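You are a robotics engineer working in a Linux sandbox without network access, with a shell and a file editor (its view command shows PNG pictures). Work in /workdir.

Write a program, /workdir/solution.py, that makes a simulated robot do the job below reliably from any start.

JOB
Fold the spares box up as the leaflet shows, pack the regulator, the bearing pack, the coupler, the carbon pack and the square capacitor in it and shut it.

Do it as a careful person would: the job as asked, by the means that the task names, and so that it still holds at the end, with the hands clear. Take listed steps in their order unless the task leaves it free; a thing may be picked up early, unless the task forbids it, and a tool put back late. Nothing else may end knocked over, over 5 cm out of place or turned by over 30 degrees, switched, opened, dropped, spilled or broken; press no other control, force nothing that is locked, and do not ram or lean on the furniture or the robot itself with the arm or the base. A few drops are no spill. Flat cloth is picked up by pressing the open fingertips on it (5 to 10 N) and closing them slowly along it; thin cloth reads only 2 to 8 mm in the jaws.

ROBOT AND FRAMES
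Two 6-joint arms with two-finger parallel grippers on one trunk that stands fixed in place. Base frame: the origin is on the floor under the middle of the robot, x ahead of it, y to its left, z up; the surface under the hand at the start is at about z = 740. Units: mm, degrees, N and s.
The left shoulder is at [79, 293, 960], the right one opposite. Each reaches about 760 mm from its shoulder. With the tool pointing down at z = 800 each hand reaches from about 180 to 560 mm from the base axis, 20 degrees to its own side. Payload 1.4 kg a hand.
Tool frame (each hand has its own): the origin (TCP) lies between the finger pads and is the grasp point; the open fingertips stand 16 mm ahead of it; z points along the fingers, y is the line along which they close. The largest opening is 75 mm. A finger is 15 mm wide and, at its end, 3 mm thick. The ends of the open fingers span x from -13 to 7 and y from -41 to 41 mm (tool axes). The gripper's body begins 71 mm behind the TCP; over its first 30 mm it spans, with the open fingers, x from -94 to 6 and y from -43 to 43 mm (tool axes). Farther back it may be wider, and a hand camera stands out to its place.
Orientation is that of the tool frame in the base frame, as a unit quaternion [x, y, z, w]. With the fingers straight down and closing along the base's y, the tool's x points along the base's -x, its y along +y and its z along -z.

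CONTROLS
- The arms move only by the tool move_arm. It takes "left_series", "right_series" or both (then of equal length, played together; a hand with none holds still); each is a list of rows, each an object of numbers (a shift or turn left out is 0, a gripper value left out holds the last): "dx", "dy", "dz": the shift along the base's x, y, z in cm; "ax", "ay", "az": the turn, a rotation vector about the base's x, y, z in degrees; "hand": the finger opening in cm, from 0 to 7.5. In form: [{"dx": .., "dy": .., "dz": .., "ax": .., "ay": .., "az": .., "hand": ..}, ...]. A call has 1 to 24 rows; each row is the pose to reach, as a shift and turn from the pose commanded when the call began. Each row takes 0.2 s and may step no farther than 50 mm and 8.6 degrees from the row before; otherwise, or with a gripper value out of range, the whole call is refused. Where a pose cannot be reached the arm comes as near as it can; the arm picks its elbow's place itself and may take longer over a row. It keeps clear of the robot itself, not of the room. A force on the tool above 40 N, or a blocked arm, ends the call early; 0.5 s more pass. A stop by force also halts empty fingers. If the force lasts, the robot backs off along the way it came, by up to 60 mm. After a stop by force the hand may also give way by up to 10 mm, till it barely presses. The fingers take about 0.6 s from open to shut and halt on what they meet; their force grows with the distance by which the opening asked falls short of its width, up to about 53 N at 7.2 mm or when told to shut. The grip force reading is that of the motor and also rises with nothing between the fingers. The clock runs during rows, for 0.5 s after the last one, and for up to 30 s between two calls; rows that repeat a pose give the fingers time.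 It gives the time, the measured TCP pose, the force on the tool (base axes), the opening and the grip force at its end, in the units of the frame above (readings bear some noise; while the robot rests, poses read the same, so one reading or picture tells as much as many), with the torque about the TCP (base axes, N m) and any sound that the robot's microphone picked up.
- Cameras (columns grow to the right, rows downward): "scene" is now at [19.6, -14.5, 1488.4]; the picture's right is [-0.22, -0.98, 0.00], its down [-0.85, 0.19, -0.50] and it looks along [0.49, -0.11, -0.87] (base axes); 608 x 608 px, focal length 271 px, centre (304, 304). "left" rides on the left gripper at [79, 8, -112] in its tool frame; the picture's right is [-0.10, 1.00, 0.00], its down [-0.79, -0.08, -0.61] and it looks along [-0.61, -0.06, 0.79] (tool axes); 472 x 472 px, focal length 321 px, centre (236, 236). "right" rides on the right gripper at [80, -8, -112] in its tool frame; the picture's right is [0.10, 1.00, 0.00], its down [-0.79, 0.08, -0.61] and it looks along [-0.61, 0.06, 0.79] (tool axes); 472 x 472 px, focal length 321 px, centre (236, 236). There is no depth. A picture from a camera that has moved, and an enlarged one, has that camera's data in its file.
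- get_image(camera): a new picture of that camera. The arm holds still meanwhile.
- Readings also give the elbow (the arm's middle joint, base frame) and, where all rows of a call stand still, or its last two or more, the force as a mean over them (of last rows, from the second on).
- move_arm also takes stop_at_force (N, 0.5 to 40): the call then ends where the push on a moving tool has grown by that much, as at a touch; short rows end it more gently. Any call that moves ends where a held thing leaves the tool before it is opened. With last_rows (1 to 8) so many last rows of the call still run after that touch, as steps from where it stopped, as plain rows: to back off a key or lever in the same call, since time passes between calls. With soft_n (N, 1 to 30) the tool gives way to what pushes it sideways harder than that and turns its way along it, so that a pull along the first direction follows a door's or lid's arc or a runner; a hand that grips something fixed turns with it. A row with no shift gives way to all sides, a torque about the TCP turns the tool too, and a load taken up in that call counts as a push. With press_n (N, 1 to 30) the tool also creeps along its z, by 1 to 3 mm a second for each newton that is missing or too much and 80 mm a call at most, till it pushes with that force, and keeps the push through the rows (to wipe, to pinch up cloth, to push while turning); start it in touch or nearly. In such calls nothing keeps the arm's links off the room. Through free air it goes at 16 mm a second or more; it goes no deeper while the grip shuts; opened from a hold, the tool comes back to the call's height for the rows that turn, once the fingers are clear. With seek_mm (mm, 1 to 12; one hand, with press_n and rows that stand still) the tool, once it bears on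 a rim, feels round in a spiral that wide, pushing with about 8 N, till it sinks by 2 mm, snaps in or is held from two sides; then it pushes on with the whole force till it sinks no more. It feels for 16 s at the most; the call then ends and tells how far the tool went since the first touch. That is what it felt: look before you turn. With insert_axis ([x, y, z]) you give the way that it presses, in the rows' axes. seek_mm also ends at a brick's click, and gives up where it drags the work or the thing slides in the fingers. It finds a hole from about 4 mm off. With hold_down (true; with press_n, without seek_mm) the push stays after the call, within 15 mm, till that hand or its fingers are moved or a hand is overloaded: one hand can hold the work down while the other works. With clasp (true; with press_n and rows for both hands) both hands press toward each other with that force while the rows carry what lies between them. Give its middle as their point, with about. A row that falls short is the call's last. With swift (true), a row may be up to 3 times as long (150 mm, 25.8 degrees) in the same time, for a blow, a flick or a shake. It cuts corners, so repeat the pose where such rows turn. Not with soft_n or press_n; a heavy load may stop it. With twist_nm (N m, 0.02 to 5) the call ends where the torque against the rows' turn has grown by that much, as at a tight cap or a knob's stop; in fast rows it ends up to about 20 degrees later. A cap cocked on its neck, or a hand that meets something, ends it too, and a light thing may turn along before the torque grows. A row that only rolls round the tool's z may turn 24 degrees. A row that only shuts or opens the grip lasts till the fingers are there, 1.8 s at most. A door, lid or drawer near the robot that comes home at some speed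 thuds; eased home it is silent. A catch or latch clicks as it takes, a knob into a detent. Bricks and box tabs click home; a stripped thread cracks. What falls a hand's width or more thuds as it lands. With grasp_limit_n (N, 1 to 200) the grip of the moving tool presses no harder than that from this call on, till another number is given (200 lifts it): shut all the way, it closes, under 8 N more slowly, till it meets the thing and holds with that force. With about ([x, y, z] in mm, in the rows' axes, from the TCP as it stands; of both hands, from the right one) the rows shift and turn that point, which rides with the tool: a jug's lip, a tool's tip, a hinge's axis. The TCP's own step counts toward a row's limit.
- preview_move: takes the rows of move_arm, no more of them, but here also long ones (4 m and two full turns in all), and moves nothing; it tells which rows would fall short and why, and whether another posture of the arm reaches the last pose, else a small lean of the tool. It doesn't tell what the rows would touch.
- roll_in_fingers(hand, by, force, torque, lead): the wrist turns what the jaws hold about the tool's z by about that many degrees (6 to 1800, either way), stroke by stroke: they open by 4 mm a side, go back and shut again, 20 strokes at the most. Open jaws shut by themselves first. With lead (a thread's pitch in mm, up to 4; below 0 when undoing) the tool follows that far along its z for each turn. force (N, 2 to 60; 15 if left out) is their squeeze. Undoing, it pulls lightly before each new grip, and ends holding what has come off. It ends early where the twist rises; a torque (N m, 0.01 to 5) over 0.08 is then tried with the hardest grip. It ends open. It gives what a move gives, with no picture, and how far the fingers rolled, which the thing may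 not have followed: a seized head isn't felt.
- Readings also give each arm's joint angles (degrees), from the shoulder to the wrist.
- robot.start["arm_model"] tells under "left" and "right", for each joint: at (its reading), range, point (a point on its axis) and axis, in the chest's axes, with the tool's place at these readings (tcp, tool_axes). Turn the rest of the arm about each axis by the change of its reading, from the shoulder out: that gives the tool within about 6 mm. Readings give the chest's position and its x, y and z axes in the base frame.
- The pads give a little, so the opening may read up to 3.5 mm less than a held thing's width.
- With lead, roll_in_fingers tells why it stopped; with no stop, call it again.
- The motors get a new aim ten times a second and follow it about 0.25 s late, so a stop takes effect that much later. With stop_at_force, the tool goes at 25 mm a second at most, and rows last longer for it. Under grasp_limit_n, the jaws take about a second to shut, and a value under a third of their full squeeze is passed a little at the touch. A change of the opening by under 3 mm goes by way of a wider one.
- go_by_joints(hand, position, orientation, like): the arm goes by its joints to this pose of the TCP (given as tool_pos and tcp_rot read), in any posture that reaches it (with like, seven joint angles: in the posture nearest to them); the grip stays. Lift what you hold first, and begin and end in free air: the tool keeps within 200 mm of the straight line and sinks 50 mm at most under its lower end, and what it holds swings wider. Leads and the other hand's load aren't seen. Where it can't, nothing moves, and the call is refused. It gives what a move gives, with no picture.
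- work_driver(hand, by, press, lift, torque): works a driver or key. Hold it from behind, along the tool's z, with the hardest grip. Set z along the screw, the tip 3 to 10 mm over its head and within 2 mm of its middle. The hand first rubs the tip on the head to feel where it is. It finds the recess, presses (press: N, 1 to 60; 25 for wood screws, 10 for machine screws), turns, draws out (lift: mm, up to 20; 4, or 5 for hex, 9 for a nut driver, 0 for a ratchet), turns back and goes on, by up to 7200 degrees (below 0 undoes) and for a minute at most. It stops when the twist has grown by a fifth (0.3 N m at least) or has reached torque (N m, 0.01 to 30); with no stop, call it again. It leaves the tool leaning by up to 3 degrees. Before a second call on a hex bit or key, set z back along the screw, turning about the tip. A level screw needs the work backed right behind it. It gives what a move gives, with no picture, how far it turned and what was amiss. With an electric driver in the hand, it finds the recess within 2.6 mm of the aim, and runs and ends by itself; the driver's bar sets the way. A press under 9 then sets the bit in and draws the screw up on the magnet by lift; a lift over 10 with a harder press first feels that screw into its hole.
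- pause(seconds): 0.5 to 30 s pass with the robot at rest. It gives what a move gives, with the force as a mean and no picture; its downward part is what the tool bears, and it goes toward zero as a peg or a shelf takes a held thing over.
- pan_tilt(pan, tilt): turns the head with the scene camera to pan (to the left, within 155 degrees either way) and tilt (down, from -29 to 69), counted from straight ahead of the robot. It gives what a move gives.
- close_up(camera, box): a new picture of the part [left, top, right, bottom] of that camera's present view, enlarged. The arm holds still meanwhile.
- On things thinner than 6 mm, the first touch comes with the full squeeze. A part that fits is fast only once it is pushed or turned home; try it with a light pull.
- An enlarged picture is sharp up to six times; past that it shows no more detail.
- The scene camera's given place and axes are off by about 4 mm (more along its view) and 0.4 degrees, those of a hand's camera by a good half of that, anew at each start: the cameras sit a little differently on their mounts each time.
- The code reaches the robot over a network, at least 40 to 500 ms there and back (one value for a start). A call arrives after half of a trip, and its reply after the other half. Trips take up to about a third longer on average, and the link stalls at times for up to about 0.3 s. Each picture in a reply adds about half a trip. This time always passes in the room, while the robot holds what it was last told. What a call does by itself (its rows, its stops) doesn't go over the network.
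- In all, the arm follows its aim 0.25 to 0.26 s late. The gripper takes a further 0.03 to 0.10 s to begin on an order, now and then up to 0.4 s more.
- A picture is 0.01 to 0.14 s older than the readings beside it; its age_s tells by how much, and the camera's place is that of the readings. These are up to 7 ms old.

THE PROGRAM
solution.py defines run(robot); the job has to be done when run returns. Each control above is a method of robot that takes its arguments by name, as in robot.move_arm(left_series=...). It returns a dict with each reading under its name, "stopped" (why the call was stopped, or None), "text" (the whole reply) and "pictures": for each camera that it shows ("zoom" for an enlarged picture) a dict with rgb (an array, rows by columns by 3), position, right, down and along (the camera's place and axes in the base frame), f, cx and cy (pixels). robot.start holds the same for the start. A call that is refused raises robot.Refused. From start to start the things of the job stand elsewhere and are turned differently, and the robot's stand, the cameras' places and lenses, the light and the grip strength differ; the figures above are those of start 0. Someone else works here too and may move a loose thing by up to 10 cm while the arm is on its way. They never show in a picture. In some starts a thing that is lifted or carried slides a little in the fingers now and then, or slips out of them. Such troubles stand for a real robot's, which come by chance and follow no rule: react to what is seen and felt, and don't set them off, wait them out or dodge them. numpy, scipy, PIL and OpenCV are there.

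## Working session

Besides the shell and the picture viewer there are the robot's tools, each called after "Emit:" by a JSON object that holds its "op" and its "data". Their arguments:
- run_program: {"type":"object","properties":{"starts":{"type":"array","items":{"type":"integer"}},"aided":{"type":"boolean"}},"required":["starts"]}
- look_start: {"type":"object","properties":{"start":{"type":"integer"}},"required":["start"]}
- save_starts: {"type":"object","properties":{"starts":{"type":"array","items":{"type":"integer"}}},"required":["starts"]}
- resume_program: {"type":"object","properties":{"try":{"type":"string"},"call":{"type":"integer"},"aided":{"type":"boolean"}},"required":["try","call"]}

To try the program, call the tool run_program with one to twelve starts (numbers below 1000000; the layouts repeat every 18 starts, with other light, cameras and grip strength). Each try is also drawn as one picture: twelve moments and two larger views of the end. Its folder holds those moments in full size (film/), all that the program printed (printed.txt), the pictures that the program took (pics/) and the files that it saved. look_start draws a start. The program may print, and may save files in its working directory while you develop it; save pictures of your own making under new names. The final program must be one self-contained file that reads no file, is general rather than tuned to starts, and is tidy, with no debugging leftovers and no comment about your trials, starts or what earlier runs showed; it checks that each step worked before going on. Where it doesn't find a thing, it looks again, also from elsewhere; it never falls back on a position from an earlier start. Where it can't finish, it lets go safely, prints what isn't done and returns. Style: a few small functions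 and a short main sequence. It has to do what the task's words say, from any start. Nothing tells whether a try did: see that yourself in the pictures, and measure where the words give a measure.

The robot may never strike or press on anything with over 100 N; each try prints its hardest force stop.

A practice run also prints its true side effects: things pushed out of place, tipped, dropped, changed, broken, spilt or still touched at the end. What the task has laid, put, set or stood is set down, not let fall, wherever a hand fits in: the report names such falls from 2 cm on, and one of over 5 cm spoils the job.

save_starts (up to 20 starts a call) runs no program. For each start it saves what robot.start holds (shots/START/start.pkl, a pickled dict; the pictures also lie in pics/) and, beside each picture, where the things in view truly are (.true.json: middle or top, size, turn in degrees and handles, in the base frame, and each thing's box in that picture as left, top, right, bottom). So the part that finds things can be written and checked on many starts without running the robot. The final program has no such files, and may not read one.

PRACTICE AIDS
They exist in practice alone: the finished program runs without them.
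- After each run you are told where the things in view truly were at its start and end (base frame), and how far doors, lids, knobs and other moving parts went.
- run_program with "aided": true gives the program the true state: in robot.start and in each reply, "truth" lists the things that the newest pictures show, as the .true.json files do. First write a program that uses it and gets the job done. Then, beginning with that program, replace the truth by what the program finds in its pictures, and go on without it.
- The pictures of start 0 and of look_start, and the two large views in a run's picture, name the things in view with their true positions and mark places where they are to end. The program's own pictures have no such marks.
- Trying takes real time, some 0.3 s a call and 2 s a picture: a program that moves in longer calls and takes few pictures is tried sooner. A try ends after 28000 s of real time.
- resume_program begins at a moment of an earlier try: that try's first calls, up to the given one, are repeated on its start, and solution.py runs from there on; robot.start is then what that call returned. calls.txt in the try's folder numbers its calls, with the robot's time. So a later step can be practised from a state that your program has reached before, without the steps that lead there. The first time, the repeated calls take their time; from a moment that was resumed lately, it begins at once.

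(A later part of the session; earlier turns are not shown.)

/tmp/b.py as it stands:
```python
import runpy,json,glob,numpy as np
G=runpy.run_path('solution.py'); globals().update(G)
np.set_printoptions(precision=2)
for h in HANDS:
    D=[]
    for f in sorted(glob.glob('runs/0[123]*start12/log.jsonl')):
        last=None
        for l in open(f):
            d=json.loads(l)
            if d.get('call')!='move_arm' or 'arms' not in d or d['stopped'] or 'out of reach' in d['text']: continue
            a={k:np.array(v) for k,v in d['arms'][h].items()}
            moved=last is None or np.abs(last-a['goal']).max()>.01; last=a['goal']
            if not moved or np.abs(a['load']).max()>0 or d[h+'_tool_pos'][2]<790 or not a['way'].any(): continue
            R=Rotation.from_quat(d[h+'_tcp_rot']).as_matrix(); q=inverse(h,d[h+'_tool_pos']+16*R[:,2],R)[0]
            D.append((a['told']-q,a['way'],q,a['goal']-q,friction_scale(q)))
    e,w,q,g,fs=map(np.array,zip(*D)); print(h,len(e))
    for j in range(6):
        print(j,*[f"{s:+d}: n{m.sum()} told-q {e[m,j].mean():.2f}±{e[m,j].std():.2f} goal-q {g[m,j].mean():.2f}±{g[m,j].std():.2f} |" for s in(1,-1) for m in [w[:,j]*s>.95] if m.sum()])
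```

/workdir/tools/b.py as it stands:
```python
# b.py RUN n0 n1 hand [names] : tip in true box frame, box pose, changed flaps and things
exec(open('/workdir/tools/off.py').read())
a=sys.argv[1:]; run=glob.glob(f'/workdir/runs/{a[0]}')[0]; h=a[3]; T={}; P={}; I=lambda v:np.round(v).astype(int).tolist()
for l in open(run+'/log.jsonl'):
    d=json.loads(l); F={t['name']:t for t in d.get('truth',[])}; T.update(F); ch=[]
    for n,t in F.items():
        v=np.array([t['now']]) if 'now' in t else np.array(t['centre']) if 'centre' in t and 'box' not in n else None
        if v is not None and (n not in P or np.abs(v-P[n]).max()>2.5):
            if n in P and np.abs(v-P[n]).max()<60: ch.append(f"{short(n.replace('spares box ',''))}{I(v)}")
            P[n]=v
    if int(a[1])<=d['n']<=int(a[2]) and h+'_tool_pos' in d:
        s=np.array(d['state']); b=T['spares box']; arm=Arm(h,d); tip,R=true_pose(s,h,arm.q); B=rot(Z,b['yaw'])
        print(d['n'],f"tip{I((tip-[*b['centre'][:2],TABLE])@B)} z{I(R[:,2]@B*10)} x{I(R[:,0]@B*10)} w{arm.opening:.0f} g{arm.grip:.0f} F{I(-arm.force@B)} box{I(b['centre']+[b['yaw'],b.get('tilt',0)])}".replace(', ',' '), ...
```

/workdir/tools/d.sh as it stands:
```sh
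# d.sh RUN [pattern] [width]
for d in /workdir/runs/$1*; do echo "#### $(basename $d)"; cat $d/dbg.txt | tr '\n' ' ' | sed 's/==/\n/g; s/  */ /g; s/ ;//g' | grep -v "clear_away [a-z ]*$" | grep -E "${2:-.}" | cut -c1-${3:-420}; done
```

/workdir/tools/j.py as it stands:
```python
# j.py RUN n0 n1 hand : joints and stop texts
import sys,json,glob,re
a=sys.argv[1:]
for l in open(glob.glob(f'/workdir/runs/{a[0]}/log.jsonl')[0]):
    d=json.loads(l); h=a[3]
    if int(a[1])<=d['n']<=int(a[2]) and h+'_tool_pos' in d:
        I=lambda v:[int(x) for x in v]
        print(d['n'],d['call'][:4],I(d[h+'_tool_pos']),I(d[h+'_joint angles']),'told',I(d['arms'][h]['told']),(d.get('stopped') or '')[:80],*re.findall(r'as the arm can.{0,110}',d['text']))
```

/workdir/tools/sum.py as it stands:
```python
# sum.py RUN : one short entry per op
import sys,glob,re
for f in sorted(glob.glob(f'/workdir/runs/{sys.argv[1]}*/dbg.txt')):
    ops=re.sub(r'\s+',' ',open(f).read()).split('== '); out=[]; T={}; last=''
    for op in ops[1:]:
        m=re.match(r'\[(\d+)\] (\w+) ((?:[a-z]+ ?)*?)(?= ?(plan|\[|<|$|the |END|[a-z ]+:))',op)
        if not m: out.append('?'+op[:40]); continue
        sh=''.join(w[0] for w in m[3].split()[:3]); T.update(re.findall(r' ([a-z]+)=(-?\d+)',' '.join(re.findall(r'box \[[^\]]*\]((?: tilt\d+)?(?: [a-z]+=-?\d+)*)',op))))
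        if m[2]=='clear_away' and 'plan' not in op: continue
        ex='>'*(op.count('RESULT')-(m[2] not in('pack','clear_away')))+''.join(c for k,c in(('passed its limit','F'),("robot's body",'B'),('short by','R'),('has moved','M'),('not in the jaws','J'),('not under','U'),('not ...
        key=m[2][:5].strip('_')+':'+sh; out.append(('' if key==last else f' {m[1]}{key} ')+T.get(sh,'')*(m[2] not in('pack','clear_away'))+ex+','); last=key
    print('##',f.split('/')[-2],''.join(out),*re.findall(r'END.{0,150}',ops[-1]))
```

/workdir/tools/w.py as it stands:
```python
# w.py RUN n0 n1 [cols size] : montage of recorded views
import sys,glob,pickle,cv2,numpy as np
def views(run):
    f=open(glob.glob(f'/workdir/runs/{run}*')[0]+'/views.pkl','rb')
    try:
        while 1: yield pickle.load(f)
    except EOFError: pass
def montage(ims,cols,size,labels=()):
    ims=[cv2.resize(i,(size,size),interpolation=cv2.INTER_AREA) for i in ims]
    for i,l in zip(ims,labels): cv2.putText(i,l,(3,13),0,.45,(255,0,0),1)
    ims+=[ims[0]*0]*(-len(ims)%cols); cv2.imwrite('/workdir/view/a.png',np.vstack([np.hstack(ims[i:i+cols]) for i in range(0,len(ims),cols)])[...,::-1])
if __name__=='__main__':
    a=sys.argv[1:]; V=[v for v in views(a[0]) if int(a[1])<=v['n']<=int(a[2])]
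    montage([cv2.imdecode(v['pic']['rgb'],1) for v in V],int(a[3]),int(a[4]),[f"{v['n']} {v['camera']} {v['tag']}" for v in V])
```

Emit:
{"op": "run_program", "data": {"starts": [0,1,2,3,5,7,12], "aided": true}}

```text
start 0: the program ran to its end; ended at 1391 s after 645 calls; force stops 0; side effects: none; picture: runs/083_start0/film.png
truly, at the start (base frame, mm): spares box middle [326.0, -203.0, 741.0], turned 116.0 degrees; regulator middle [687.0, -154.0, 756.0], turned 138.0 degrees; spares box inside top [325.0, -204.0, 743.0], turned 116.0 degrees; bearing pack middle [620.0, 15.0, 749.0], turned 155.0 degrees; coupler middle [550.0, 172.0, 750.0], turned -149.0 degrees; carbon pack middle [649.0, 89.0, 750.0], turned 154.0 degrees; square capacitor middle [391.0, 28.0, 757.0], turned -9.0 degrees; spares box front wall middle [421.0, -156.0, 741.0], turned to -0.0 degrees (shut 90.0, open 0.0); spares box left side middle [378.0, -306.0, 741.0], turned to 0.0 degrees (shut 90.0, open 0.0); spares box wall top middle [445.0, -143.0, 741.0], turned to -0.0 degrees (shut 90.0, open 0.0); spares box left front ear middle [474.0, -258.0, 741.0], turned to -0.0 degrees (shut 90.0, open 0.0); spares box back wall middle [231.0, -250.0, 741.0], turned to -0.0 degrees (shut 90.0, open 0.0); spares box inner wall middle [469.0, -131.0, 741.0], turned to 0.0 degrees (shut 90.0, open 0.0); spares box right side middle [275.0, -99.0, 741.0], turned to 0.0 degrees (shut 90.0, open 0.0); spares box left back ear middle [283.0, -353.0, 741.0], turned to 0.0 degrees (shut 90.0, open 0.0); spares box right front ear middle [371.0, -52.0, 741.0], turned to -0.0 degrees (shut 90.0, open 0.0)
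truly, at the end (base frame, mm): spares box middle [565.0, 23.0, 755.0], turned 75.0 degrees; regulator middle [687.0, -154.0, 756.0], turned 138.0 degrees; spares box inside top [563.0, 23.0, 756.0], turned 75.0 degrees; coupler middle [550.0, 172.0, 750.0], turned -149.0 degrees; square capacitor middle [479.0, 152.0, 757.0], turned -19.0 degrees; spares box right lid wing middle [394.0, 171.0, 782.0], turned to 41.5 degrees (shut 90.0, open 0.0); spares box lid flap middle [278.0, 97.0, 790.0], turned to 0.4 degrees (shut 90.0, open 0.0); yellow pole coil middle [137.0, -580.0, 755.0], turned -140.0 degrees; red pole coil middle [199.0, -643.0, 755.0], turned -144.0 degrees; spares box lid middle [369.0, 73.0, 769.0], turned to -2.0 degrees (shut 90.0, open 0.0); blue pole coil middle [81.0, -635.0, 755.0], turned -129.0 degrees; leaflet middle [545.0, -468.0, 873.0], turned -117.0 degrees; red pole coil middle [144.0, -698.0, 755.0], turned -127.0 degrees; yellow pole coil middle [261.0, -705.0, 755.0], turned -135.0 degrees
truly, parts that move: spares box front wall turns from 90 (shut) to 0 (open) degrees: -0 at the start, -0.1 to 92.3 on the way, 89.5 at the end; spares box left side turns from 90 (shut) to 0 (open) degrees: 0 at the start, 0 to 137.1 on the way, 89.2 at the end; spares box wall top turns from 90 (shut) to 0 (open) degrees: -0 at the start, -0.1 to 109.4 on the way, 80.7 at the end; spares box left front ear turns from 90 (shut) to 0 (open) degrees: -0 at the start, -5.3 to 158.7 on the way, 89.6 at the end; spares box back wall turns from 90 (shut) to 0 (open) degrees: -0 at the start, -1.7 to 66 on the way, 23.8 at the end; spares box inner wall turns from 90 (shut) to 0 (open) degrees: 0 at the start, -0.1 to 106 on the way, 98.3 at the end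; spares box right side turns from 90 (shut) to 0 (open) degrees: 0 at the start, 0 to 142.9 on the way, 90.7 at the end; spares box left back ear turns from 90 (shut) to 0 (open) degrees: 0 at the start, -5.3 to 156.7 on the way, 86.3 at the end
END Trouble('the left lid wing does not stay folded') [('run', 1924), ('fold_lid', 1826), ('fold', 1758)] cpu 151

start 1: the program ran to its end; ended at 1821 s after 841 calls; force stops 2, the hardest at 40 N; side effects: none; picture: runs/083_start1/film.png
truly, at the start (base frame, mm): spares box middle [404.0, 148.0, 741.0], turned -156.0 degrees; regulator middle [249.0, 387.0, 756.0], turned 84.0 degrees; spares box inside top [404.0, 147.0, 743.0], turned -156.0 degrees; bearing pack middle [390.0, 407.0, 749.0], turned 67.0 degrees; carbon pack middle [457.0, 584.0, 750.0], turned -24.0 degrees; square capacitor middle [427.0, 492.0, 757.0], turned -147.0 degrees; spares box inner wall middle [338.0, 294.0, 741.0], turned to 0.0 degrees (shut 90.0, open 0.0); spares box wall top middle [349.0, 270.0, 741.0], turned to -0.0 degrees (shut 90.0, open 0.0); spares box right back ear middle [342.0, 5.0, 741.0], turned to 0.0 degrees (shut 90.0, open 0.0); spares box right side middle [298.0, 101.0, 741.0], turned to 0.0 degrees (shut 90.0, open 0.0); spares box front wall middle [360.0, 245.0, 741.0], turned to -0.0 degrees (shut 90.0, open 0.0); spares box left front ear middle [465.0, 293.0, 741.0], turned to -0.0 degrees (shut 90.0, open 0.0); spares box right front ear middle [254.0, 199.0, 741.0], turned to -0.0 degrees (shut 90.0, open 0.0); spares box right lid wing middle [393.0, -86.0, 741.0], turned to 0.0 degrees (shut 90.0, open 0.0); spares box back wall middle [447.0, 52.0, 741.0], turned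 to -0.0 degrees (shut 90.0, open 0.0); spares box lid middle [488.0, -40.0, 741.0], turned to 0.0 degrees (shut 90.0, open 0.0)
truly, at the end (base frame, mm): spares box middle [434.0, 126.0, 741.0], turned 154.0 degrees; regulator middle [453.0, 59.0, 759.0], turned 66.0 degrees; spares box inside top [433.0, 125.0, 743.0], turned 154.0 degrees; bearing pack middle [477.0, 99.0, 752.0], turned -115.0 degrees; coupler middle [437.0, 108.0, 753.0], turned 97.0 degrees; carbon pack middle [435.0, 618.0, 750.0], turned -1.0 degrees; square capacitor middle [427.0, 492.0, 757.0], turned -147.0 degrees; spares box lid flap middle [320.0, -110.0, 841.0], turned to 76.4 degrees (shut 90.0, open 0.0); spares box left lid wing middle [427.0, -83.0, 810.0], turned to 99.3 degrees (shut 90.0, open 0.0); spares box lid middle [349.0, -50.0, 792.0], turned to -1.7 degrees (shut 90.0, open 0.0); spares box right lid wing middle [275.0, -10.0, 810.0], turned to 97.9 degrees (shut 90.0, open 0.0); yellow pole coil middle [507.0, -264.0, 755.0], turned -95.0 degrees; blue pole coil middle [507.0, -342.0, 755.0], turned -84.0 degrees
truly, parts that move: spares box inner wall turns from 90 (shut) to 0 (open) degrees: 0 at the start, 0 to 110.4 on the way, 97.6 at the end; spares box wall top turns from 90 (shut) to 0 (open) degrees: -0 at the start, -0 to 117.4 on the way, 81.5 at the end; spares box right back ear turns from 90 (shut) to 0 (open) degrees: 0 at the start, -6 to 161.5 on the way, 88.7 at the end; spares box right side turns from 90 (shut) to 0 (open) degrees: 0 at the start, 0 to 137.3 on the way, 90.8 at the end; spares box front wall turns from 90 (shut) to 0 (open) degrees: -0 at the start, -0.1 to 93.8 on the way, 89.5 at the end; spares box left front ear turns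 from 90 (shut) to 0 (open) degrees: -0 at the start, -4.8 to 153 on the way, 89.6 at the end; spares box right front ear turns from 90 (shut) to 0 (open) degrees: -0 at the start, -6 to 160.5 on the way, 89.6 at the end; spares box right lid wing turns from 90 (shut) to 0 (open) degrees: 0 at the start, 0 to 163.7 on the way, 97.9 at the end
END Trouble('the carbon pack could not be moved') [('run', 1924), ('pack_parts', 1836), ('handle', 1785)] cpu 143

start 2: the program ran to its end; ended at 2527 s after 1006 calls; force stops 1, the hardest at 40 N; side effects: none; picture: runs/083_start2/film.png
truly, at the start (base frame, mm): spares box middle [343.0, -84.0, 741.0], turned 141.0 degrees; regulator middle [463.0, 138.0, 756.0], turned 114.0 degrees; spares box inside top [342.0, -85.0, 743.0], turned 141.0 degrees; bearing pack middle [611.0, -112.0, 749.0], turned -46.0 degrees; coupler middle [500.0, -18.0, 753.0], turned 96.0 degrees; carbon pack middle [565.0, 58.0, 750.0], turned 173.0 degrees; square capacitor middle [655.0, -41.0, 757.0], turned -104.0 degrees; spares box right front ear middle [321.0, 72.0, 741.0], turned to -0.0 degrees (shut 90.0, open 0.0); spares box right side middle [253.0, -11.0, 741.0], turned to -0.0 degrees (shut 90.0, open 0.0); spares box wall top middle [427.0, 20.0, 741.0], turned to 0.0 degrees (shut 90.0, open 0.0); spares box front wall middle [410.0, -1.0, 741.0], turned to -0.0 degrees (shut 90.0, open 0.0); spares box inner wall middle [444.0, 41.0, 741.0], turned to 0.0 degrees (shut 90.0, open 0.0); spares box back wall middle [277.0, -166.0, 741.0], turned to -0.0 degrees (shut 90.0, open 0.0); spares box left back ear middle [368.0, -238.0, 741.0], turned to 0.0 degrees (shut 90.0, open 0.0); spares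 box lid middle [214.0, -245.0, 741.0], turned to 0.0 degrees (shut 90.0, open 0.0); spares box right back ear middle [188.0, -94.0, 741.0], turned to 0.0 degrees (shut 90.0, open 0.0)
truly, at the end (base frame, mm): spares box middle [313.0, -43.0, 741.0], turned -166.0 degrees; regulator middle [367.0, -68.0, 759.0], turned -164.0 degrees; spares box inside top [313.0, -45.0, 743.0], turned -166.0 degrees; bearing pack middle [349.0, -3.0, 752.0], turned 13.0 degrees; coupler middle [306.0, -56.0, 753.0], turned -155.0 degrees; carbon pack middle [262.0, -21.0, 753.0], turned -168.0 degrees; square capacitor middle [277.0, -95.0, 760.0], turned 15.0 degrees; spares box right lid wing middle [282.0, -266.0, 769.0], turned to 94.5 degrees (shut 90.0, open 0.0); spares box lid flap middle [385.0, -324.0, 773.0], turned to 63.5 degrees (shut 90.0, open 0.0); spares box wall top middle [293.0, 33.0, 790.0], turned to 81.9 degrees (shut 90.0, open 0.0); yellow pole coil middle [66.0, -580.0, 755.0], turned -140.0 degrees; red pole coil middle [128.0, -643.0, 755.0], turned -144.0 degrees; leaflet middle [530.0, -450.0, 873.0], turned -122.0 degrees; spares box front wall middle [292.0, 36.0, 766.0], turned to 89.5 degrees (shut 90.0, open 0.0); spares box inner wall middle [294.0, 29.0, 767.0], turned to 97.1 degrees (shut 90.0, open 0.0); spares box right front ear middle [232.0, 17.0, 766.0], turned to 89.6 degrees (shut 90.0, open 0.0)
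truly, parts that move: spares box right front ear turns from 90 (shut) to 0 (open) degrees: -0 at the start, -17.4 to 155.4 on the way, 89.6 at the end; spares box right side turns from 90 (shut) to 0 (open) degrees: -0 at the start, -0 to 142.3 on the way, 88.7 at the end; spares box wall top turns from 90 (shut) to 0 (open) degrees: 0 at the start, -0.1 to 114.3 on the way, 81.9 at the end; spares box front wall turns from 90 (shut) to 0 (open) degrees: -0 at the start, -0.1 to 90.8 on the way, 89.5 at the end; spares box inner wall turns from 90 (shut) to 0 (open) degrees: 0 at the start, 0 to 110.5 on the way, 97.1 at the end; spares box back wall turns from 90 (shut) to 0 (open) degrees: -0 at the start, -1.7 to 68 on the way, 4.8 at the end; spares box left back ear turns from 90 (shut) to 0 (open) degrees: 0 at the start, -13.3 to 151.8 on the way, 82.1 at the end; spares box lid turns from 90 (shut) to 0 (open) degrees: 0 at the start, -2.9 to 0.5 on the way, -1.2 at the end
END Trouble('the lid does not stay folded') [('run', 1924), ('shut_lid', 1841), ('fold', 1758)] cpu 222

start 3: the program ran to its end; ended at 1354 s after 566 calls; force stops 3, the hardest at 40 N; side effects: none; picture: runs/083_start3/film.png
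truly, at the start (base frame, mm): spares box middle [325.0, -72.0, 741.0], turned 146.0 degrees; regulator middle [578.0, -85.0, 756.0], turned 69.0 degrees; spares box inside top [324.0, -74.0, 743.0], turned 146.0 degrees; bearing pack middle [466.0, 173.0, 749.0], turned 76.0 degrees; coupler middle [389.0, 74.0, 753.0], turned 165.0 degrees; carbon pack middle [714.0, -14.0, 750.0], turned -122.0 degrees; square capacitor middle [571.0, 58.0, 757.0], turned -144.0 degrees; spares box right front ear middle [290.0, 82.0, 741.0], turned to -0.0 degrees (shut 90.0, open 0.0); spares box back wall middle [265.0, -159.0, 741.0], turned to -0.0 degrees (shut 90.0, open 0.0); spares box inner wall middle [415.0, 60.0, 741.0], turned to 0.0 degrees (shut 90.0, open 0.0); spares box wall top middle [400.0, 38.0, 741.0], turned to 0.0 degrees (shut 90.0, open 0.0); spares box front wall middle [384.0, 15.0, 741.0], turned to -0.0 degrees (shut 90.0, open 0.0); spares box left back ear middle [360.0, -224.0, 741.0], turned to 0.0 degrees (shut 90.0, open 0.0); spares box right side middle [229.0, -7.0, 741.0], turned to 0.0 degrees (shut 90.0, open 0.0); spares box left side middle [420.0, -138.0, 741.0], turned to -0.0 degrees (shut 90.0, open 0.0); spares box lid middle [208.0, -242.0, 741.0], turned to 0.0 degrees (shut 90.0, open 0.0)
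truly, at the end (base frame, mm): spares box middle [460.0, -19.0, 742.0], turned 132.0 degrees; regulator middle [605.0, -163.0, 756.0], turned 79.0 degrees; spares box inside top [459.0, -20.0, 743.0], turned 132.0 degrees; bearing pack middle [497.0, 219.0, 749.0], turned 46.0 degrees; coupler middle [655.0, -72.0, 750.0], turned 126.0 degrees; carbon pack middle [714.0, -14.0, 750.0], turned -122.0 degrees; square capacitor middle [695.0, -192.0, 757.0], turned 121.0 degrees; leaflet middle [442.0, -429.0, 873.0], turned -140.0 degrees; yellow pole coil middle [101.0, -545.0, 755.0], turned -140.0 degrees; red pole coil middle [164.0, -607.0, 755.0], turned -144.0 degrees; blue pole coil middle [46.0, -600.0, 755.0], turned -129.0 degrees; yellow pole coil middle [226.0, -669.0, 755.0], turned -135.0 degrees; red pole coil middle [108.0, -662.0, 755.0], turned -127.0 degrees; spares box lid flap middle [235.0, -221.0, 742.0], turned to 0.9 degrees (shut 90.0, open 0.0); spares box right side middle [397.0, 51.0, 766.0], turned to 84.2 degrees (shut 90.0, open 0.0); spares box right front ear middle [484.0, 107.0, 767.0], turned to 35.4 degrees (shut 90.0, open 0.0)
truly, parts that move: spares box right front ear turns from 90 (shut) to 0 (open) degrees: -0 at the start, -15 to 164.2 on the way, 35.4 at the end; spares box back wall turns from 90 (shut) to 0 (open) degrees: -0 at the start, -3.8 to 1.3 on the way, 0.2 at the end; spares box inner wall turns from 90 (shut) to 0 (open) degrees: 0 at the start, -0.1 to 8.6 on the way, 1.4 at the end; spares box wall top turns from 90 (shut) to 0 (open) degrees: 0 at the start, -0.1 to 24.3 on the way, 20.7 at the end; spares box front wall turns from 90 (shut) to 0 (open) degrees: -0 at the start, -0.5 to 4.4 on the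 way, -0.4 at the end; spares box left back ear turns from 90 (shut) to 0 (open) degrees: 0 at the start, -10.3 to 164.2 on the way, 92.2 at the end; spares box right side turns from 90 (shut) to 0 (open) degrees: 0 at the start, 0 to 141.7 on the way, 84.2 at the end; spares box left side turns from 90 (shut) to 0 (open) degrees: -0 at the start, -0 to 139.5 on the way, 76.3 at the end
END Trouble('the front wall does not stay folded') [('run', 1924), ('fold_front', 1816), ('fold', 1758)] cpu 115

start 5: the program ran to its end; ended at 1758 s after 677 calls; force stops 1, the hardest at 40 N; side effects: spares box flap is still touched; picture: runs/083_start5/film.png
truly, at the start (base frame, mm): spares box middle [293.0, -178.0, 741.0], turned 105.0 degrees; regulator middle [404.0, 62.0, 756.0], turned 53.0 degrees; spares box inside top [291.0, -178.0, 743.0], turned 105.0 degrees; bearing pack middle [528.0, -106.0, 749.0], turned 90.0 degrees; coupler middle [483.0, 199.0, 750.0], turned -28.0 degrees; carbon pack middle [524.0, 20.0, 750.0], turned -108.0 degrees; square capacitor middle [629.0, 114.0, 757.0], turned 180.0 degrees; spares box front wall middle [395.0, -151.0, 741.0], turned to -0.0 degrees (shut 90.0, open 0.0); spares box wall top middle [422.0, -144.0, 741.0], turned to -0.0 degrees (shut 90.0, open 0.0); spares box inner wall middle [448.0, -137.0, 741.0], turned to 0.0 degrees (shut 90.0, open 0.0); spares box right front ear middle [368.0, -39.0, 741.0], turned to -0.0 degrees (shut 90.0, open 0.0); spares box left front ear middle [426.0, -263.0, 741.0], turned to -0.0 degrees (shut 90.0, open 0.0); spares box right side middle [264.0, -66.0, 741.0], turned to 0.0 degrees (shut 90.0, open 0.0); spares box left side middle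 [322.0, -290.0, 741.0], turned to 0.0 degrees (shut 90.0, open 0.0); spares box back wall middle [191.0, -205.0, 741.0], turned to -0.0 degrees (shut 90.0, open 0.0); spares box left back ear middle [220.0, -316.0, 741.0], turned to 0.0 degrees (shut 90.0, open 0.0)
truly, at the end (base frame, mm): spares box middle [332.0, -297.0, 750.0], turned 44.0 degrees; regulator middle [523.0, 119.0, 756.0], turned -75.0 degrees; spares box inside top [331.0, -296.0, 751.0], turned 44.0 degrees; bearing pack middle [634.0, -145.0, 749.0], turned 105.0 degrees; coupler middle [483.0, 199.0, 750.0], turned -28.0 degrees; carbon pack middle [607.0, 37.0, 750.0], turned -121.0 degrees; square capacitor middle [629.0, 114.0, 757.0], turned 180.0 degrees; spares box left side middle [264.0, -359.0, 774.0], turned to 89.0 degrees (shut 90.0, open 0.0); spares box left front ear middle [339.0, -395.0, 783.0], turned to 89.6 degrees (shut 90.0, open 0.0); spares box wall top middle [383.0, -350.0, 806.0], turned to 85.9 degrees (shut 90.0, open 0.0); yellow pole coil middle [101.0, -545.0, 755.0], turned -140.0 degrees; spares box left back ear middle [229.0, -284.0, 766.0], turned to 87.4 degrees (shut 90.0, open 0.0); spares box inner wall middle [382.0, -349.0, 782.0], turned to 93.2 degrees (shut 90.0, open 0.0); spares box front wall middle [387.0, -354.0, 783.0], turned to 89.4 degrees (shut 90.0, open 0.0); red pole coil middle [164.0, -607.0, 755.0], turned -144.0 degrees; yellow pole coil middle [226.0, -669.0, 755.0], turned -135.0 degrees
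truly, parts that move: spares box front wall turns from 90 (shut) to 0 (open) degrees: -0 at the start, -0.1 to 92.6 on the way, 89.4 at the end; spares box wall top turns from 90 (shut) to 0 (open) degrees: -0 at the start, -0 to 109.8 on the way, 85.9 at the end; spares box inner wall turns from 90 (shut) to 0 (open) degrees: 0 at the start, 0 to 109.8 on the way, 93.2 at the end; spares box right front ear turns from 90 (shut) to 0 (open) degrees: -0 at the start, -10.9 to 157.8 on the way, 89.6 at the end; spares box left front ear turns from 90 (shut) to 0 (open) degrees: -0 at the start, -10.1 to 167.5 on the way, 89.6 at the end; spares box right side turns from 90 (shut) to 0 (open) degrees: 0 at the start, 0 to 139.8 on the way, 90.9 at the end; spares box left side turns from 90 (shut) to 0 (open) degrees: 0 at the start, 0 to 139.4 on the way, 89 at the end; spares box back wall turns from 90 (shut) to 0 (open) degrees: -0 at the start, -1.7 to 71.7 on the way, 20.7 at the end
END Trouble('the right lid wing does not stay folded') [('run', 1924), ('fold_lid', 1826), ('fold', 1758)] cpu 166

start 7: the program ran to its end; ended at 1811 s after 758 calls; force stops 2, the hardest at 40 N; side effects: spares box flap is still touched; picture: runs/083_start7/film.png
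truly, at the start (base frame, mm): spares box middle [286.0, -194.0, 741.0], turned 116.0 degrees; regulator middle [587.0, -215.0, 756.0], turned 161.0 degrees; spares box inside top [285.0, -195.0, 743.0], turned 116.0 degrees; bearing pack middle [478.0, 105.0, 749.0], turned -82.0 degrees; coupler middle [533.0, 18.0, 750.0], turned -125.0 degrees; carbon pack middle [401.0, 28.0, 750.0], turned 179.0 degrees; square capacitor middle [338.0, 58.0, 757.0], turned 3.0 degrees; spares box front wall middle [381.0, -147.0, 741.0], turned to -0.0 degrees (shut 90.0, open 0.0); spares box wall top middle [406.0, -135.0, 741.0], turned to -0.0 degrees (shut 90.0, open 0.0); spares box left side middle [337.0, -298.0, 741.0], turned to 0.0 degrees (shut 90.0, open 0.0); spares box left front ear middle [433.0, -250.0, 741.0], turned to -0.0 degrees (shut 90.0, open 0.0); spares box inner wall middle [430.0, -123.0, 741.0], turned to 0.0 degrees (shut 90.0, open 0.0); spares box right front ear middle [332.0, -43.0, 741.0], turned to -0.0 degrees (shut 90.0, open 0.0); spares box right side middle [235.0, -90.0, 741.0], turned to 0.0 degrees (shut 90.0, open 0.0); spares box back wall middle [191.0, -240.0, 741.0], turned to -0.0 degrees (shut 90.0, open 0.0); spares box left back ear middle [242.0, -344.0, 741.0], turned to 0.0 degrees (shut 90.0, open 0.0)
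truly, at the end (base frame, mm): spares box middle [475.0, -139.0, 757.0], turned 80.0 degrees; regulator middle [163.0, -597.0, 756.0], turned 65.0 degrees; spares box inside top [473.0, -139.0, 758.0], turned 80.0 degrees; bearing pack middle [277.0, -243.0, 749.0], turned 127.0 degrees; coupler middle [337.0, -300.0, 750.0], turned 155.0 degrees; carbon pack middle [705.0, -199.0, 750.0], turned -175.0 degrees; square capacitor middle [661.0, -260.0, 757.0], turned -95.0 degrees; leaflet middle [406.0, -459.0, 873.0], turned -138.0 degrees; spares box left lid wing middle [256.0, -205.0, 770.0], turned to 39.3 degrees (shut 90.0, open 0.0); yellow pole coil middle [31.0, -616.0, 755.0], turned -140.0 degrees; red pole coil middle [93.0, -678.0, 755.0], turned -144.0 degrees
truly, parts that move: spares box front wall turns from 90 (shut) to 0 (open) degrees: -0 at the start, -0.1 to 91 on the way, 89.4 at the end; spares box wall top turns from 90 (shut) to 0 (open) degrees: -0 at the start, -0 to 115.6 on the way, 86.2 at the end; spares box left side turns from 90 (shut) to 0 (open) degrees: 0 at the start, 0 to 140.5 on the way, 89.8 at the end; spares box left front ear turns from 90 (shut) to 0 (open) degrees: -0 at the start, -12.4 to 152.5 on the way, 89.6 at the end; spares box inner wall turns from 90 (shut) to 0 (open) degrees: 0 at the start, 0 to 110.3 on the way, 92.9 at the end; spares box right front ear turns from 90 (shut) to 0 (open) degrees: -0 at the start, -7.4 to 165.3 on the way, 89.6 at the end; spares box right side turns from 90 (shut) to 0 (open) degrees: 0 at the start, 0 to 138.2 on the way, 89 at the end; spares box back wall turns from 90 (shut) to 0 (open) degrees: -0 at the start, -1.6 to 65.6 on the way, 20 at the end
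END Trouble('the box is not to be seen') [('fold_lid', 1826), ('fold', 1765), ('review', 759)] cpu 264

start 12: the program ran to its end; ended at 1371 s after 600 calls; force stops 0; side effects: none; picture: runs/083_start12/film.png
truly, at the start (base frame, mm): spares box middle [421.0, -156.0, 741.0], turned 153.0 degrees; regulator middle [669.0, -109.0, 756.0], turned -48.0 degrees; spares box inside top [420.0, -157.0, 743.0], turned 153.0 degrees; bearing pack middle [592.0, 174.0, 749.0], turned 11.0 degrees; coupler middle [712.0, -67.0, 750.0], turned 134.0 degrees; carbon pack middle [556.0, 54.0, 750.0], turned 9.0 degrees; square capacitor middle [629.0, 18.0, 757.0], turned -178.0 degrees; spares box back wall middle [373.0, -250.0, 741.0], turned to -0.0 degrees (shut 90.0, open 0.0); spares box left back ear middle [476.0, -302.0, 741.0], turned to 0.0 degrees (shut 90.0, open 0.0); spares box lid middle [327.0, -339.0, 741.0], turned to 0.0 degrees (shut 90.0, open 0.0); spares box right back ear middle [270.0, -197.0, 741.0], turned to 0.0 degrees (shut 90.0, open 0.0); spares box left side middle [524.0, -209.0, 741.0], turned to 0.0 degrees (shut 90.0, open 0.0); spares box right side middle [318.0, -103.0, 741.0], turned to 0.0 degrees (shut 90.0, open 0.0); spares box left lid wing middle [419.0, -390.0, 741.0], turned to 0.0 degrees (shut 90.0, open 0.0); spares box right lid wing middle [232.0, -294.0, 741.0], turned to 0.0 degrees (shut 90.0, open 0.0); spares box front wall middle [469.0, -62.0, 741.0], turned to -0.0 degrees (shut 90.0, open 0.0)
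truly, at the end (base frame, mm): spares box middle [550.0, -36.0, 766.0], turned -161.0 degrees; regulator middle [694.0, -101.0, 756.0], turned -72.0 degrees; spares box inside top [551.0, -38.0, 767.0], turned -161.0 degrees; bearing pack middle [592.0, 174.0, 749.0], turned 11.0 degrees; coupler middle [724.0, -61.0, 751.0], turned 136.0 degrees; carbon pack middle [556.0, 97.0, 750.0], turned -8.0 degrees; yellow pole coil middle [207.0, -580.0, 755.0], turned -140.0 degrees; blue pole coil middle [152.0, -635.0, 755.0], turned -129.0 degrees; red pole coil middle [270.0, -643.0, 755.0], turned -144.0 degrees; red pole coil middle [214.0, -698.0, 755.0], turned -127.0 degrees
truly, parts that move: spares box back wall turns from 90 (shut) to 0 (open) degrees: -0 at the start, -1.5 to 55 on the way, 20.6 at the end; spares box left back ear turns from 90 (shut) to 0 (open) degrees: 0 at the start, -6.7 to 153.7 on the way, 85 at the end; spares box lid turns from 90 (shut) to 0 (open) degrees: 0 at the start, -3.1 to 0.8 on the way, -1.5 at the end; spares box right back ear turns from 90 (shut) to 0 (open) degrees: 0 at the start, -10.3 to 159.4 on the way, 88.5 at the end; spares box left side turns from 90 (shut) to 0 (open) degrees: 0 at the start, 0 to 137.6 on the way, 88.7 at the end; spares box right side turns from 90 (shut) to 0 (open) degrees: 0 at the start, 0 to 139.5 on the way, 91.5 at the end; spares box left lid wing turns from 90 (shut) to 0 (open) degrees: 0 at the start, 0 to 0.5 on the way, 0.5 at the end; spares box right lid wing turns from 90 (shut) to 0 (open) degrees: 0 at the start, 0 to 5.8 on the way, 0.2 at the end
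END Trouble('the box is not to be seen') [('fold_lid', 1826), ('fold', 1765), ('review', 759)] cpu 112
```

```bash
cd /workdir; python3 tools/sum.py 083
```

```text
## 083_start0  42clear:sc , 54raise:ls 13,27,53,81, 137raise:rs 20,32,62,80,85, 248push:lfe 89>, 271push:lbe 88, 285push:rfe 85>, 308push:rbe 86>>~, 338bow:fw 26>, 357snap:wt 63>, 400raise:fw 45, 433roll:wt 80cc, 490bow:bw 27>, 510grab:rlw 39>~,42~, 546grab:llw 1>>>~,0>~,0~,1~,1~, END Trouble('the left lid wing does not stay folded') [('run', 1924), ('fold_lid', 1826), ('fold', 1758)] 
## 083_start1  46raise:rs F,25,53,81, 134raise:ls 8>,25,53,81, 242push:lfe 86, 256push:rbe 90>, 280push:lbe 91, 297push:rfe 92>, 322bow:fw 23, 335snap:wt 69, 366raise:fw 40, 395roll:wt 69F~,81~cc, 501bow:bw 28>~, 523grab:lf 39, 537grab:rlw 40>, 560grab:llw 40>, 583squee:rlw 87>,98, 631squee:llw 90,99, 671squee:lf 76, 691pack:r >M,>, 721pack:bp >, 736pack:c >,>, 765pack:cp >M,>J,>M,>U,>U,>U, END Trouble('the carbon pack could not be moved') [('run', 1924), ('pack_parts', 1836), ('handle', 1785)] 
## 083_start12  40clear:cp , 52raise:rs 6,14,39,68,82, 170raise:ls 16>,30,59,81, 270push:rfe 90, 286push:lbe 86, 300push:rbe 90>~, 323push:lfe 87>, 349bow:fw 28>>, 379snap:wt 65>, 422raise:fw 45, 453roll:wt 80cc, 506bow:bw 18, 519grab:lf 40, 533grab:rlw 1>~,1W~,1~,1~, END Trouble('the box is not to be seen') [('fold_lid', 1826), ('fold', 1765), ('review', 759)] 
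## 083_start2  40clear:c , 54clear:cp , 68clear:bp , 86raise:ls 21,41,41,41,60,79,84, 235raise:rs 21>,38,38,44,80,85, 378push:rfe 87, 392push:lbe 85, 406push:lfe 92, 420push:rbe 92>>~, 453bow:fw 28>>~, 483snap:wt 67>~, 523raise:fw 44, 552roll:wt 81cc, 606bow:bw 28, 619grab:lf 39>, 645grab:rlw 41>>>, 685grab:llw 41>~, 707squee:rlw 39,65,95, 770squee:llw 41>,66~,95~, 841squee:lf 39,64>, 895pack:r >, 909pack:bp >, 924pack:c >F,>, 946pack:cp >, 961pack:sc >,>J,>, 1005shut:l -1N, END Trouble('the lid does not stay folded') [('run', 1924), ('shut_lid', 1841), ('fold', 1758)] 
## 083_start3  40clear:c , 52clear:r J,, 81raise:ls 11,20F,26F,38,64,79F,83, 232raise:rs 17>,30,60,80,84, 364push:rfe 92, 380push:lfe 87, 397push:lbe 93, 412push:rbe 1, 412clear:c , 426clear:sc M,, 458clear:bp , 470clear:cp >>~, 494bow:fw -0~,-0~,-0~,0>~,-0~, END Trouble('the front wall does not stay folded') [('run', 1924), ('fold_front', 1816), ('fold', 1758)] 
## 083_start5  40clear:bp , 53clear:r , 66clear:cp , 79raise:ls 22,40,67,82, 163raise:rs 18,32,62,83, 252push:rfe 89>, 277push:lbe 63,89, 305push:lfe 95>>, 336push:rbe 91>>, 366bow:fw 26>, 385snap:wt 64>, 428raise:fw 12F~,46~, 476roll:wt 80cc, 531bow:bw 12>,19>~,21~,19~, 595grab:rlw 0~,-0~,-0~,1>~,-1>~, END Trouble('the right lid wing does not stay folded') [('run', 1924), ('fold_lid', 1826), ('fold', 1758)] 
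## 083_start7  42clear:cp , 56clear:sc , 70clear:c , 84clear:bp , 97raise:ls 23,44,74,83, 180raise:rs 22>,41,66,82, 272push:lfe 86>, 297push:rfe 92, 314push:lbe 86>, 336push:rbe , 336clear:c , 350clear:r , 363clear:cp , 377clear:c , 389clear:sc >>>, 421bow:fw , 421clear:bp , 436clear:r >>, 456snap:wt 67>, 499raise:fw 44, 534roll:wt 84cc, 594bow:bw 15>F,22, 622grab:llw >>>>F,40>, 689grab:lf 40, 707grab:rlw 1>, 723clear:bp , 735clear:r >~, END Trouble('the box is not to be seen') [('fold_lid', 1826), ('fold', 1765), ('review', 759)] 
```

```bash
cd /workdir; g(){ sh tools/d.sh $1 "$2" 2500 | sed -E 's/ F\[[^]]*\]//g; s/ dp\[[^]]*\]//g; s/\[[0-9]+\] grab w/w/g; s/<([0-9]+) (k[0-9.]+) [^[]*(\[[^]]*\])>/<\2\3>/g' | head -$3 | cut -c1-$4; }; g 083_start12 "grab" 4 620; g 083_start0 "grab" 5 800; python3 tools/w.py 083_start12 533 570 5 300
```

```text
#### 083_start12
 [519] grab lid flap plan r20 pe=85 al=15 fl=180 sk=0 w28 g1 at[ 11 295 14] box [432, -85, 167] tilt10 lf=2 w21 g3 at[ 14 298 13] box [430, -87, 167] tilt13 l=-1 lf=10 LEFT TOOL w14 g5 at[ 13 290 12] box [426, -77, 168] tilt16 l=1 lf=21 w8 g6 at[ 13 289 11] box [426, -78, 168] tilt17 lf=35 w2 g28 at[ 13 287 12] box [429, -82, 167] tilt18 lf=48 w2 g29 at[ 12 271 16] box [426, -69, 168] tilt18 lf=82 [533] RESULT box [436, -95, 165] l=-2 lf=40 
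 [533] grab right lid wing [543] RESULT box [485, -66, 174] bw=19 plan r16 pe=85 al=15 fl=0 sk=15 w32 g1 at[ 97 206 18] box [494, -66, 173] tilt7 bw=18 l=-3 rlw=2 w20 g2 at[ 97 205 15] box [500, -68, 173] tilt15 rlw=6 w14 g0 at[ 97 211 11] box [509, -68, 174] tilt12 rlw=1 w7 g0 at[ 89 198 11] box [524, -62, 173] tilt14 bw=19 w0 g1 at[ 89 209 10] box [532, -60, -178] tilt12 l=-2 w0 g1 at[ 82 208 16] box [532, -60, -178] tilt12 <k0.4[ 6 -1 -4]> <k0.5[10 4 -7]> [559] RESULT box [532, -60, -178] tilt12 
 [559] grab right lid wing plan r20 pe=85 al=-15 fl=0 sk=0 <k0.3[10 4 -7]> right lid wing: the box is not where it was <k0.3[10 2 -5]> <k0.5[ 4 3 -3]> [568] RESULT box [532, -60, -178] tilt12 
#### 083_start0
 [510] grab right lid wing [520] RESULT box [428, -160, 44] plan l17 pe=85 al=-15 fl=0 sk=0 w31 g0 at[102 239 12] box [426, -162, 44] tilt15 bw=23 l=-2 rlw=1 w19 g2 at[100 237 11] box [421, -169, 44] tilt20 bw=22 rlw=7 w15 g6 at[ 95 239 9] box [418, -170, 44] tilt21 rlw=13 w8 g15 at[ 93 238 9] box [419, -170, 44] tilt21 rlw=30 w2 g32 at[ 87 238 15] box [424, -168, 46] tilt21 l=-1 rlw=46 w2 g33 at[ 73 239 20] box [415, -172, 45] tilt22 rlw=80 <k0.6[ 5 -4 0]> [533] RESULT box [435, -165, 46] tilt8 rlw=39 
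 [533] grab right lid wing plan l20 pe=85 al=-15 fl=0 sk=0 <k0.6[ 5 -4 0]> w28 g0 at[101 239 11] box [432, -163, 45] tilt15 l=-2 w21 g0 at[ 99 235 12] box [433, -164, 44] tilt13 w14 g0 at[ 96 238 8] box [432, -163, 44] tilt16 w7 g1 at[ 94 234 7] box [431, -166, 43] tilt20 bw=23 l=-1 rlw=45 w4 g27 at[ 93 237 6] box [429, -164, 44] tilt21 rlw=52 w2 g26 at[ 81 240 5] box [419, -169, 45] tilt23 l=2 rlw=81 [546] RESULT box [450, -160, 49] bw=21 l=-3 rlw=42 
 [546] grab left lid wing <554 k0.8 rlw42>55> [554] RESULT box [460, -97, 55] bw=22 ls=90 <556 k1.0 rlw42>55> [562] RESULT box [473, -111, 72] bw=24 [570] RESULT box [504, -135, 83] plan r8 pe=85 al=15 fl=180 sk=30 w31 g0 at[-102 229 20] box [502, -120, 86] tilt11 bw=22 w22 g0 at[-100 229 17] box [502, -108, 87] tilt14 w13 g0 at[-97 231 15] box [502, -99, 87] tilt16 w9 g0 at[-94 229 13] box [510, -94, 83] bw=24 l=-2 w0 g26 at[-93 230 13] box [510, -94, 83] w0 g26 at[-83 241 11] box [509, -92, 80] [583] RESULT box [509, -92, 80] 
 [583] grab left lid wing [591] RESULT box [525, -112, 84] plan r16 pe=85 al=-15 fl=180 sk=15 w26 g0 at[-102 199 19] box [522, -101, 86] tilt13 bw=21 llw=3 l=-3 w21 g2 at[-100 197 18] box [524, -94, 86] tilt16 w13 g0 at[-97 197 15] box [529, -85, 85] tilt13 bw=22 llw=0 w8 g0 at[-94 197 13] box [530, -79, 84] tilt16 w1 g0 at[-92 198 13] box [537, -74, 79] tilt10 bw=24 l=-2 w1 g0 at[-82 209 12] box [537, -74, 79] tilt8 <604 k0.6 bw24>15> [604] RESULT box [537, -74, 79] tilt8 
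```

View /workdir/view/a.png

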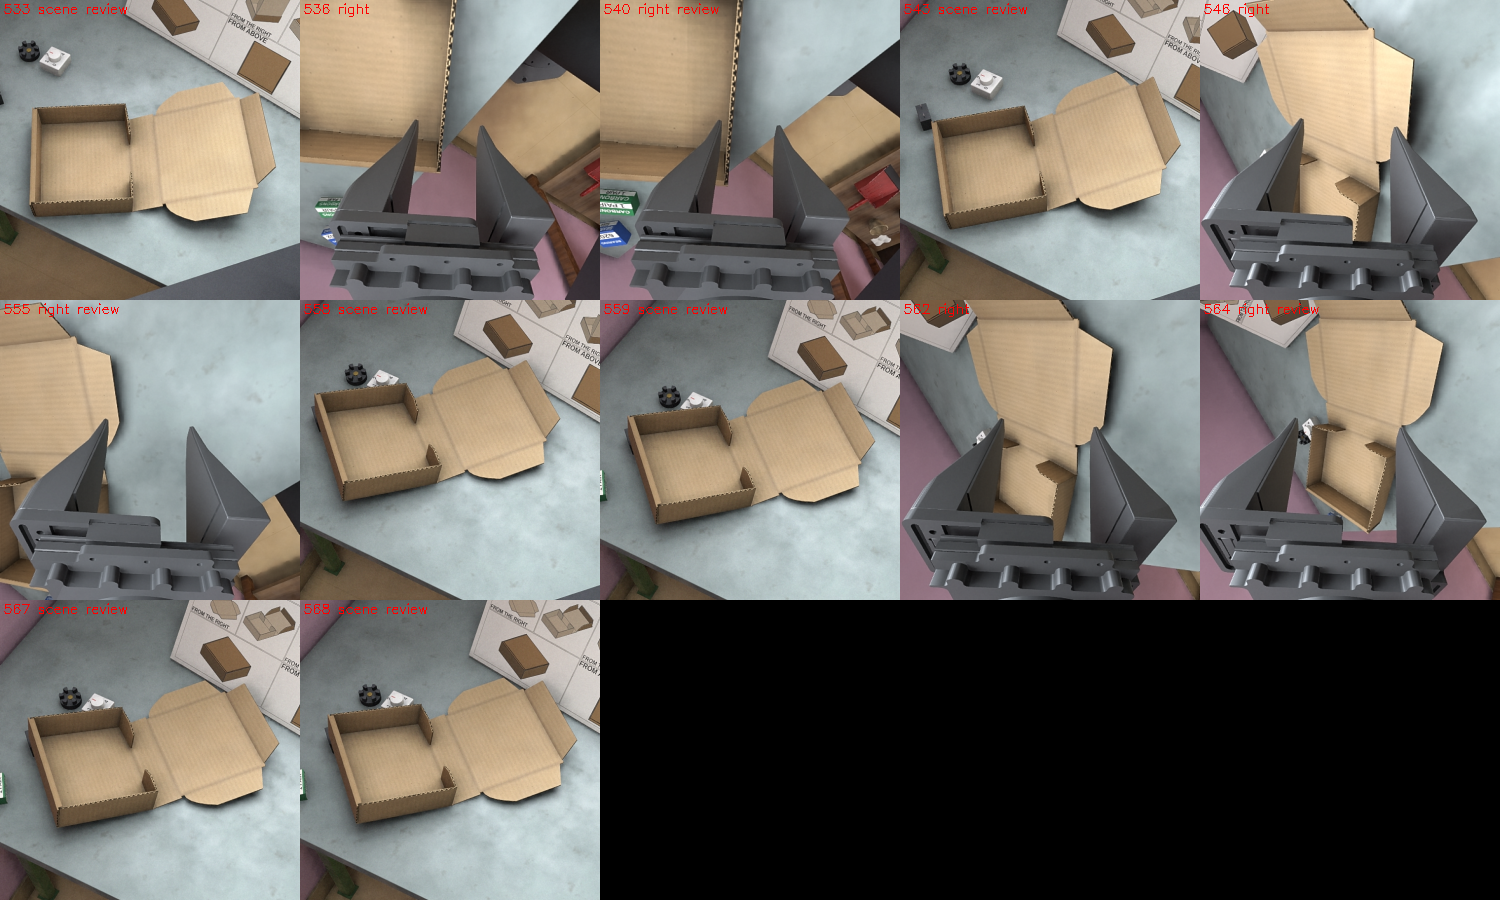

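```bash
cd /workdir && cat > tools/g.sh <<'E'
# g.sh RUN n0 n1 [width]
sh /workdir/tools/d.sh $1 . 3000 | sed -E 's/ F\[[^]]*\]//g; s/\[[0-9]+\] grab w/w/g; s/RESULT //g; s/\(the readings.*measured one//; s/ [lr][fb]e[-0-9]+>[-0-9]+//g; s/<[0-9]+ k(0.[7-9]|1.0)>//g' | awk -F'[][]' -v a=$2 -v b=$3 '$2>=a && $2<=b' | cut -c1-${4:-600}
E
sh tools/g.sh 083_start3 470 510 620; echo; sh tools/g.sh 083_start5 531 596 520; echo; sh tools/g.sh 083_start7 594 600;  sh tools/g.sh 083_start7 707 760 400
```

```text
 [470] clear_away carbon pack  [478] box [465, -18, 135] rfe=34 rs=84 plan r9 pe=155 fi=-30 la=-140 le=12 sw=0 | l12 x=50 y=-110 ro=0 le=15 sw=-20  [486] ear w0 g42 at[60 83 2] dp[ 12 46 -11] box [485, -18, 142] l=2 rbe=105 rfe=26 rs=72 <494 k0.9 rs82>67> [494] box [514, 10, 144] l=-0 lf=1 rbe=82 rfe=34 rs=82 
 [494] bow front wall plan l11 al=-25 fl=180 sk=30 <497 k0.4 rs82>67> [500] tipped w2 g58 at[ 90 -34 103] dp[-1 0 5] box [538, 42, 143] tilt32 bw=-2 fw=2 rbe=52 rs=90 wt=18 <508 k0.9 wt18>0> [508] box [526, 8, 143] bw=0 fw=-0 lfe=86 rs=84 
 [508] bow front wall plan l11 al=-25 fl=180 sk=30 <511 k0.9 wt6>0> [514] tipped w2 g60 at[ 93 -28 105] dp[1 5 7] box [545, 38, 143] tilt34 bw=-2 fw=2 lbe=92 rbe=34 rfe=35 rs=90 wt=22 <522 k0.9 wt22>1> [522] box [534, 10, 143] bw=0 fw=-0 rs=84 

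 [531] bow back wall [539] box [385, -137, 33] rs=90 plan r8 al=0 fl=0 sk=30 [544] tipped w2 g51 at[94 86 93] dp[ 3 17 9] box [352, -81, 34] tilt54 bw=54 iw=97 wt=82 [550] box [376, -129, 32] bw=12 iw=94 l=-3 rs=91 wt=86 
 [550] bow back wall [558] box [385, -143, 35] plan r12 al=0 fl=180 sk=-30 [564] tipped w2 g51 at[95 81 86] dp[ 3 12 2] box [350, -87, 36] tilt67 bw=67 rlw=1 rs=90 <571 k0.7 bw19>12> [571] box [385, -146, 34] tilt4 bw=19 
 [571] bow back wall plan r11 al=-25 fl=180 sk=-30 <574 k0.8 bw19>13> [577] tipped w2 g51 at[95 87 62] dp[ 3 10 2] box [353, -92, 35] tilt72 bw=72 l=-0 <584 k0.7 bw21>12> [584] box [390, -154, 34] tilt6 bw=21 l=-3 
 [584] bow back wall plan r11 al=-25 fl=0 sk=30 <586 k0.8 bw21>12> [589] tipped w2 g51 at[ 98 104 71] dp[ 6 27 11] box [361, -97, 35] tilt63 bw=64 l=-0 rs=91 [595] box [390, -156, 31] bw=19 l=-3 
 [595] grab right lid wing plan l17 pe=85 al=-15 fl=0 sk=-15 w26 g1 at[103 237 14] dp[ 1 1 -2] box [386, -157, 30] tilt12 bw=20 rlw=3 w20 g0 at[ 99 237 11] dp[ 0 1 -2] box [378, -162, 31] tilt16 bw=23 rlw=2 w14 g0 at[ 97 237 9] dp[ 0 2 -3] box [371, -165, 31] tilt19 w3 g3 at[ 93 237 7] dp[-2 1 -2] box [365, -170, 33] tilt22 bw=24 rlw=0 w0 g0 at[ 92 238 5] dp[-1 2 -5] box [366, -170, 33] tilt22 w0 g0 at[ 82 240 6] dp[-6 4 -7] box [366, -171, 34] tilt22 <608 k0.7 bw22>12> [608] box [370, -175, 34] tilt8 bw=22 

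 [594] bow back wall [602] box [445, -43, 55] ls=90 plan r8 al=-55 fl=180 sk=0 [607] tipped w2 g58 at[-91 54 131] dp[ 1 7 -3] box [395, -8, 55] tilt57 bw=57 iw=94 lbe=88 wt=85 back wall: the right arm was stopped: stopped in row 15 (right hand): the force on the tool passed its limit at 40 N  [612] box [452, -46, 54] bw=15 lbe=86 ls=92 l=-3 
 [707] grab right lid wing [715] box [460, -69, 71] [723] box [459, -67, 71] 
 [723] clear_away bearing pack plan r10 le=12 sp=30 tu=180 tw=32 ti=20 sh=0 | r20 le=12 sp=8 ti=20 tu=180 go=0 hand bea 0.67 [-3 2 2]; hand bea 0.66 [-3 1 2]; w55 w55 w55 hand bea 0.75 [-5 2 -1]; 
 [735] clear_away regulator [743] box [468, -105, 75] plan l13 pe=85 al=15 fl=0 sk=15 w32 g1 at[101 201 19] dp[-1 -4 3] box [472, -104, 76] tilt6 lf=41 rlw=4 LEFT TOOL w20 g1 at[ 99 201 18] dp[-1 -4 5] box [471, -113, 76] tilt18 l=-3 lf=40 w14 g0 at[ 95 203 14] dp[-2 -2 3] box [473, -121, 78] tilt11 bw=19 lf=39 rlw=1 w7 g1 at[ 93 202 12] dp[-1 -4 2] box [472, -128, 78] tilt14 w0 g1 at[ 91 202 12] 
```

```bash
cd /workdir && ls runs/083_start5/film | head -20; python3 -c "
import cv2,glob
f=sorted(glob.glob('runs/083_start5/film/*'));
a=cv2.imread('runs/083_start5/film.png'); print(a.shape,[cv2.imread(x).shape for x in f[-3:]])"
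```

```text
00_0s.png
01_34s.png
02_86s.png
03_148s.png
04_232s.png
05_368s.png
06_613s.png
07_781s.png
08_967s.png
09_1198s.png
10_1478s.png
11_1758s.png
(1000, 1280, 3) [(400, 640, 3), (400, 640, 3), (400, 640, 3)]
```

```bash
cd /workdir && python3 -c "
import cv2,numpy as np
a=cv2.imread('runs/083_start5/film.png'); cv2.imwrite('view/a.png',a[600:])"
```

```text
(no output)
```

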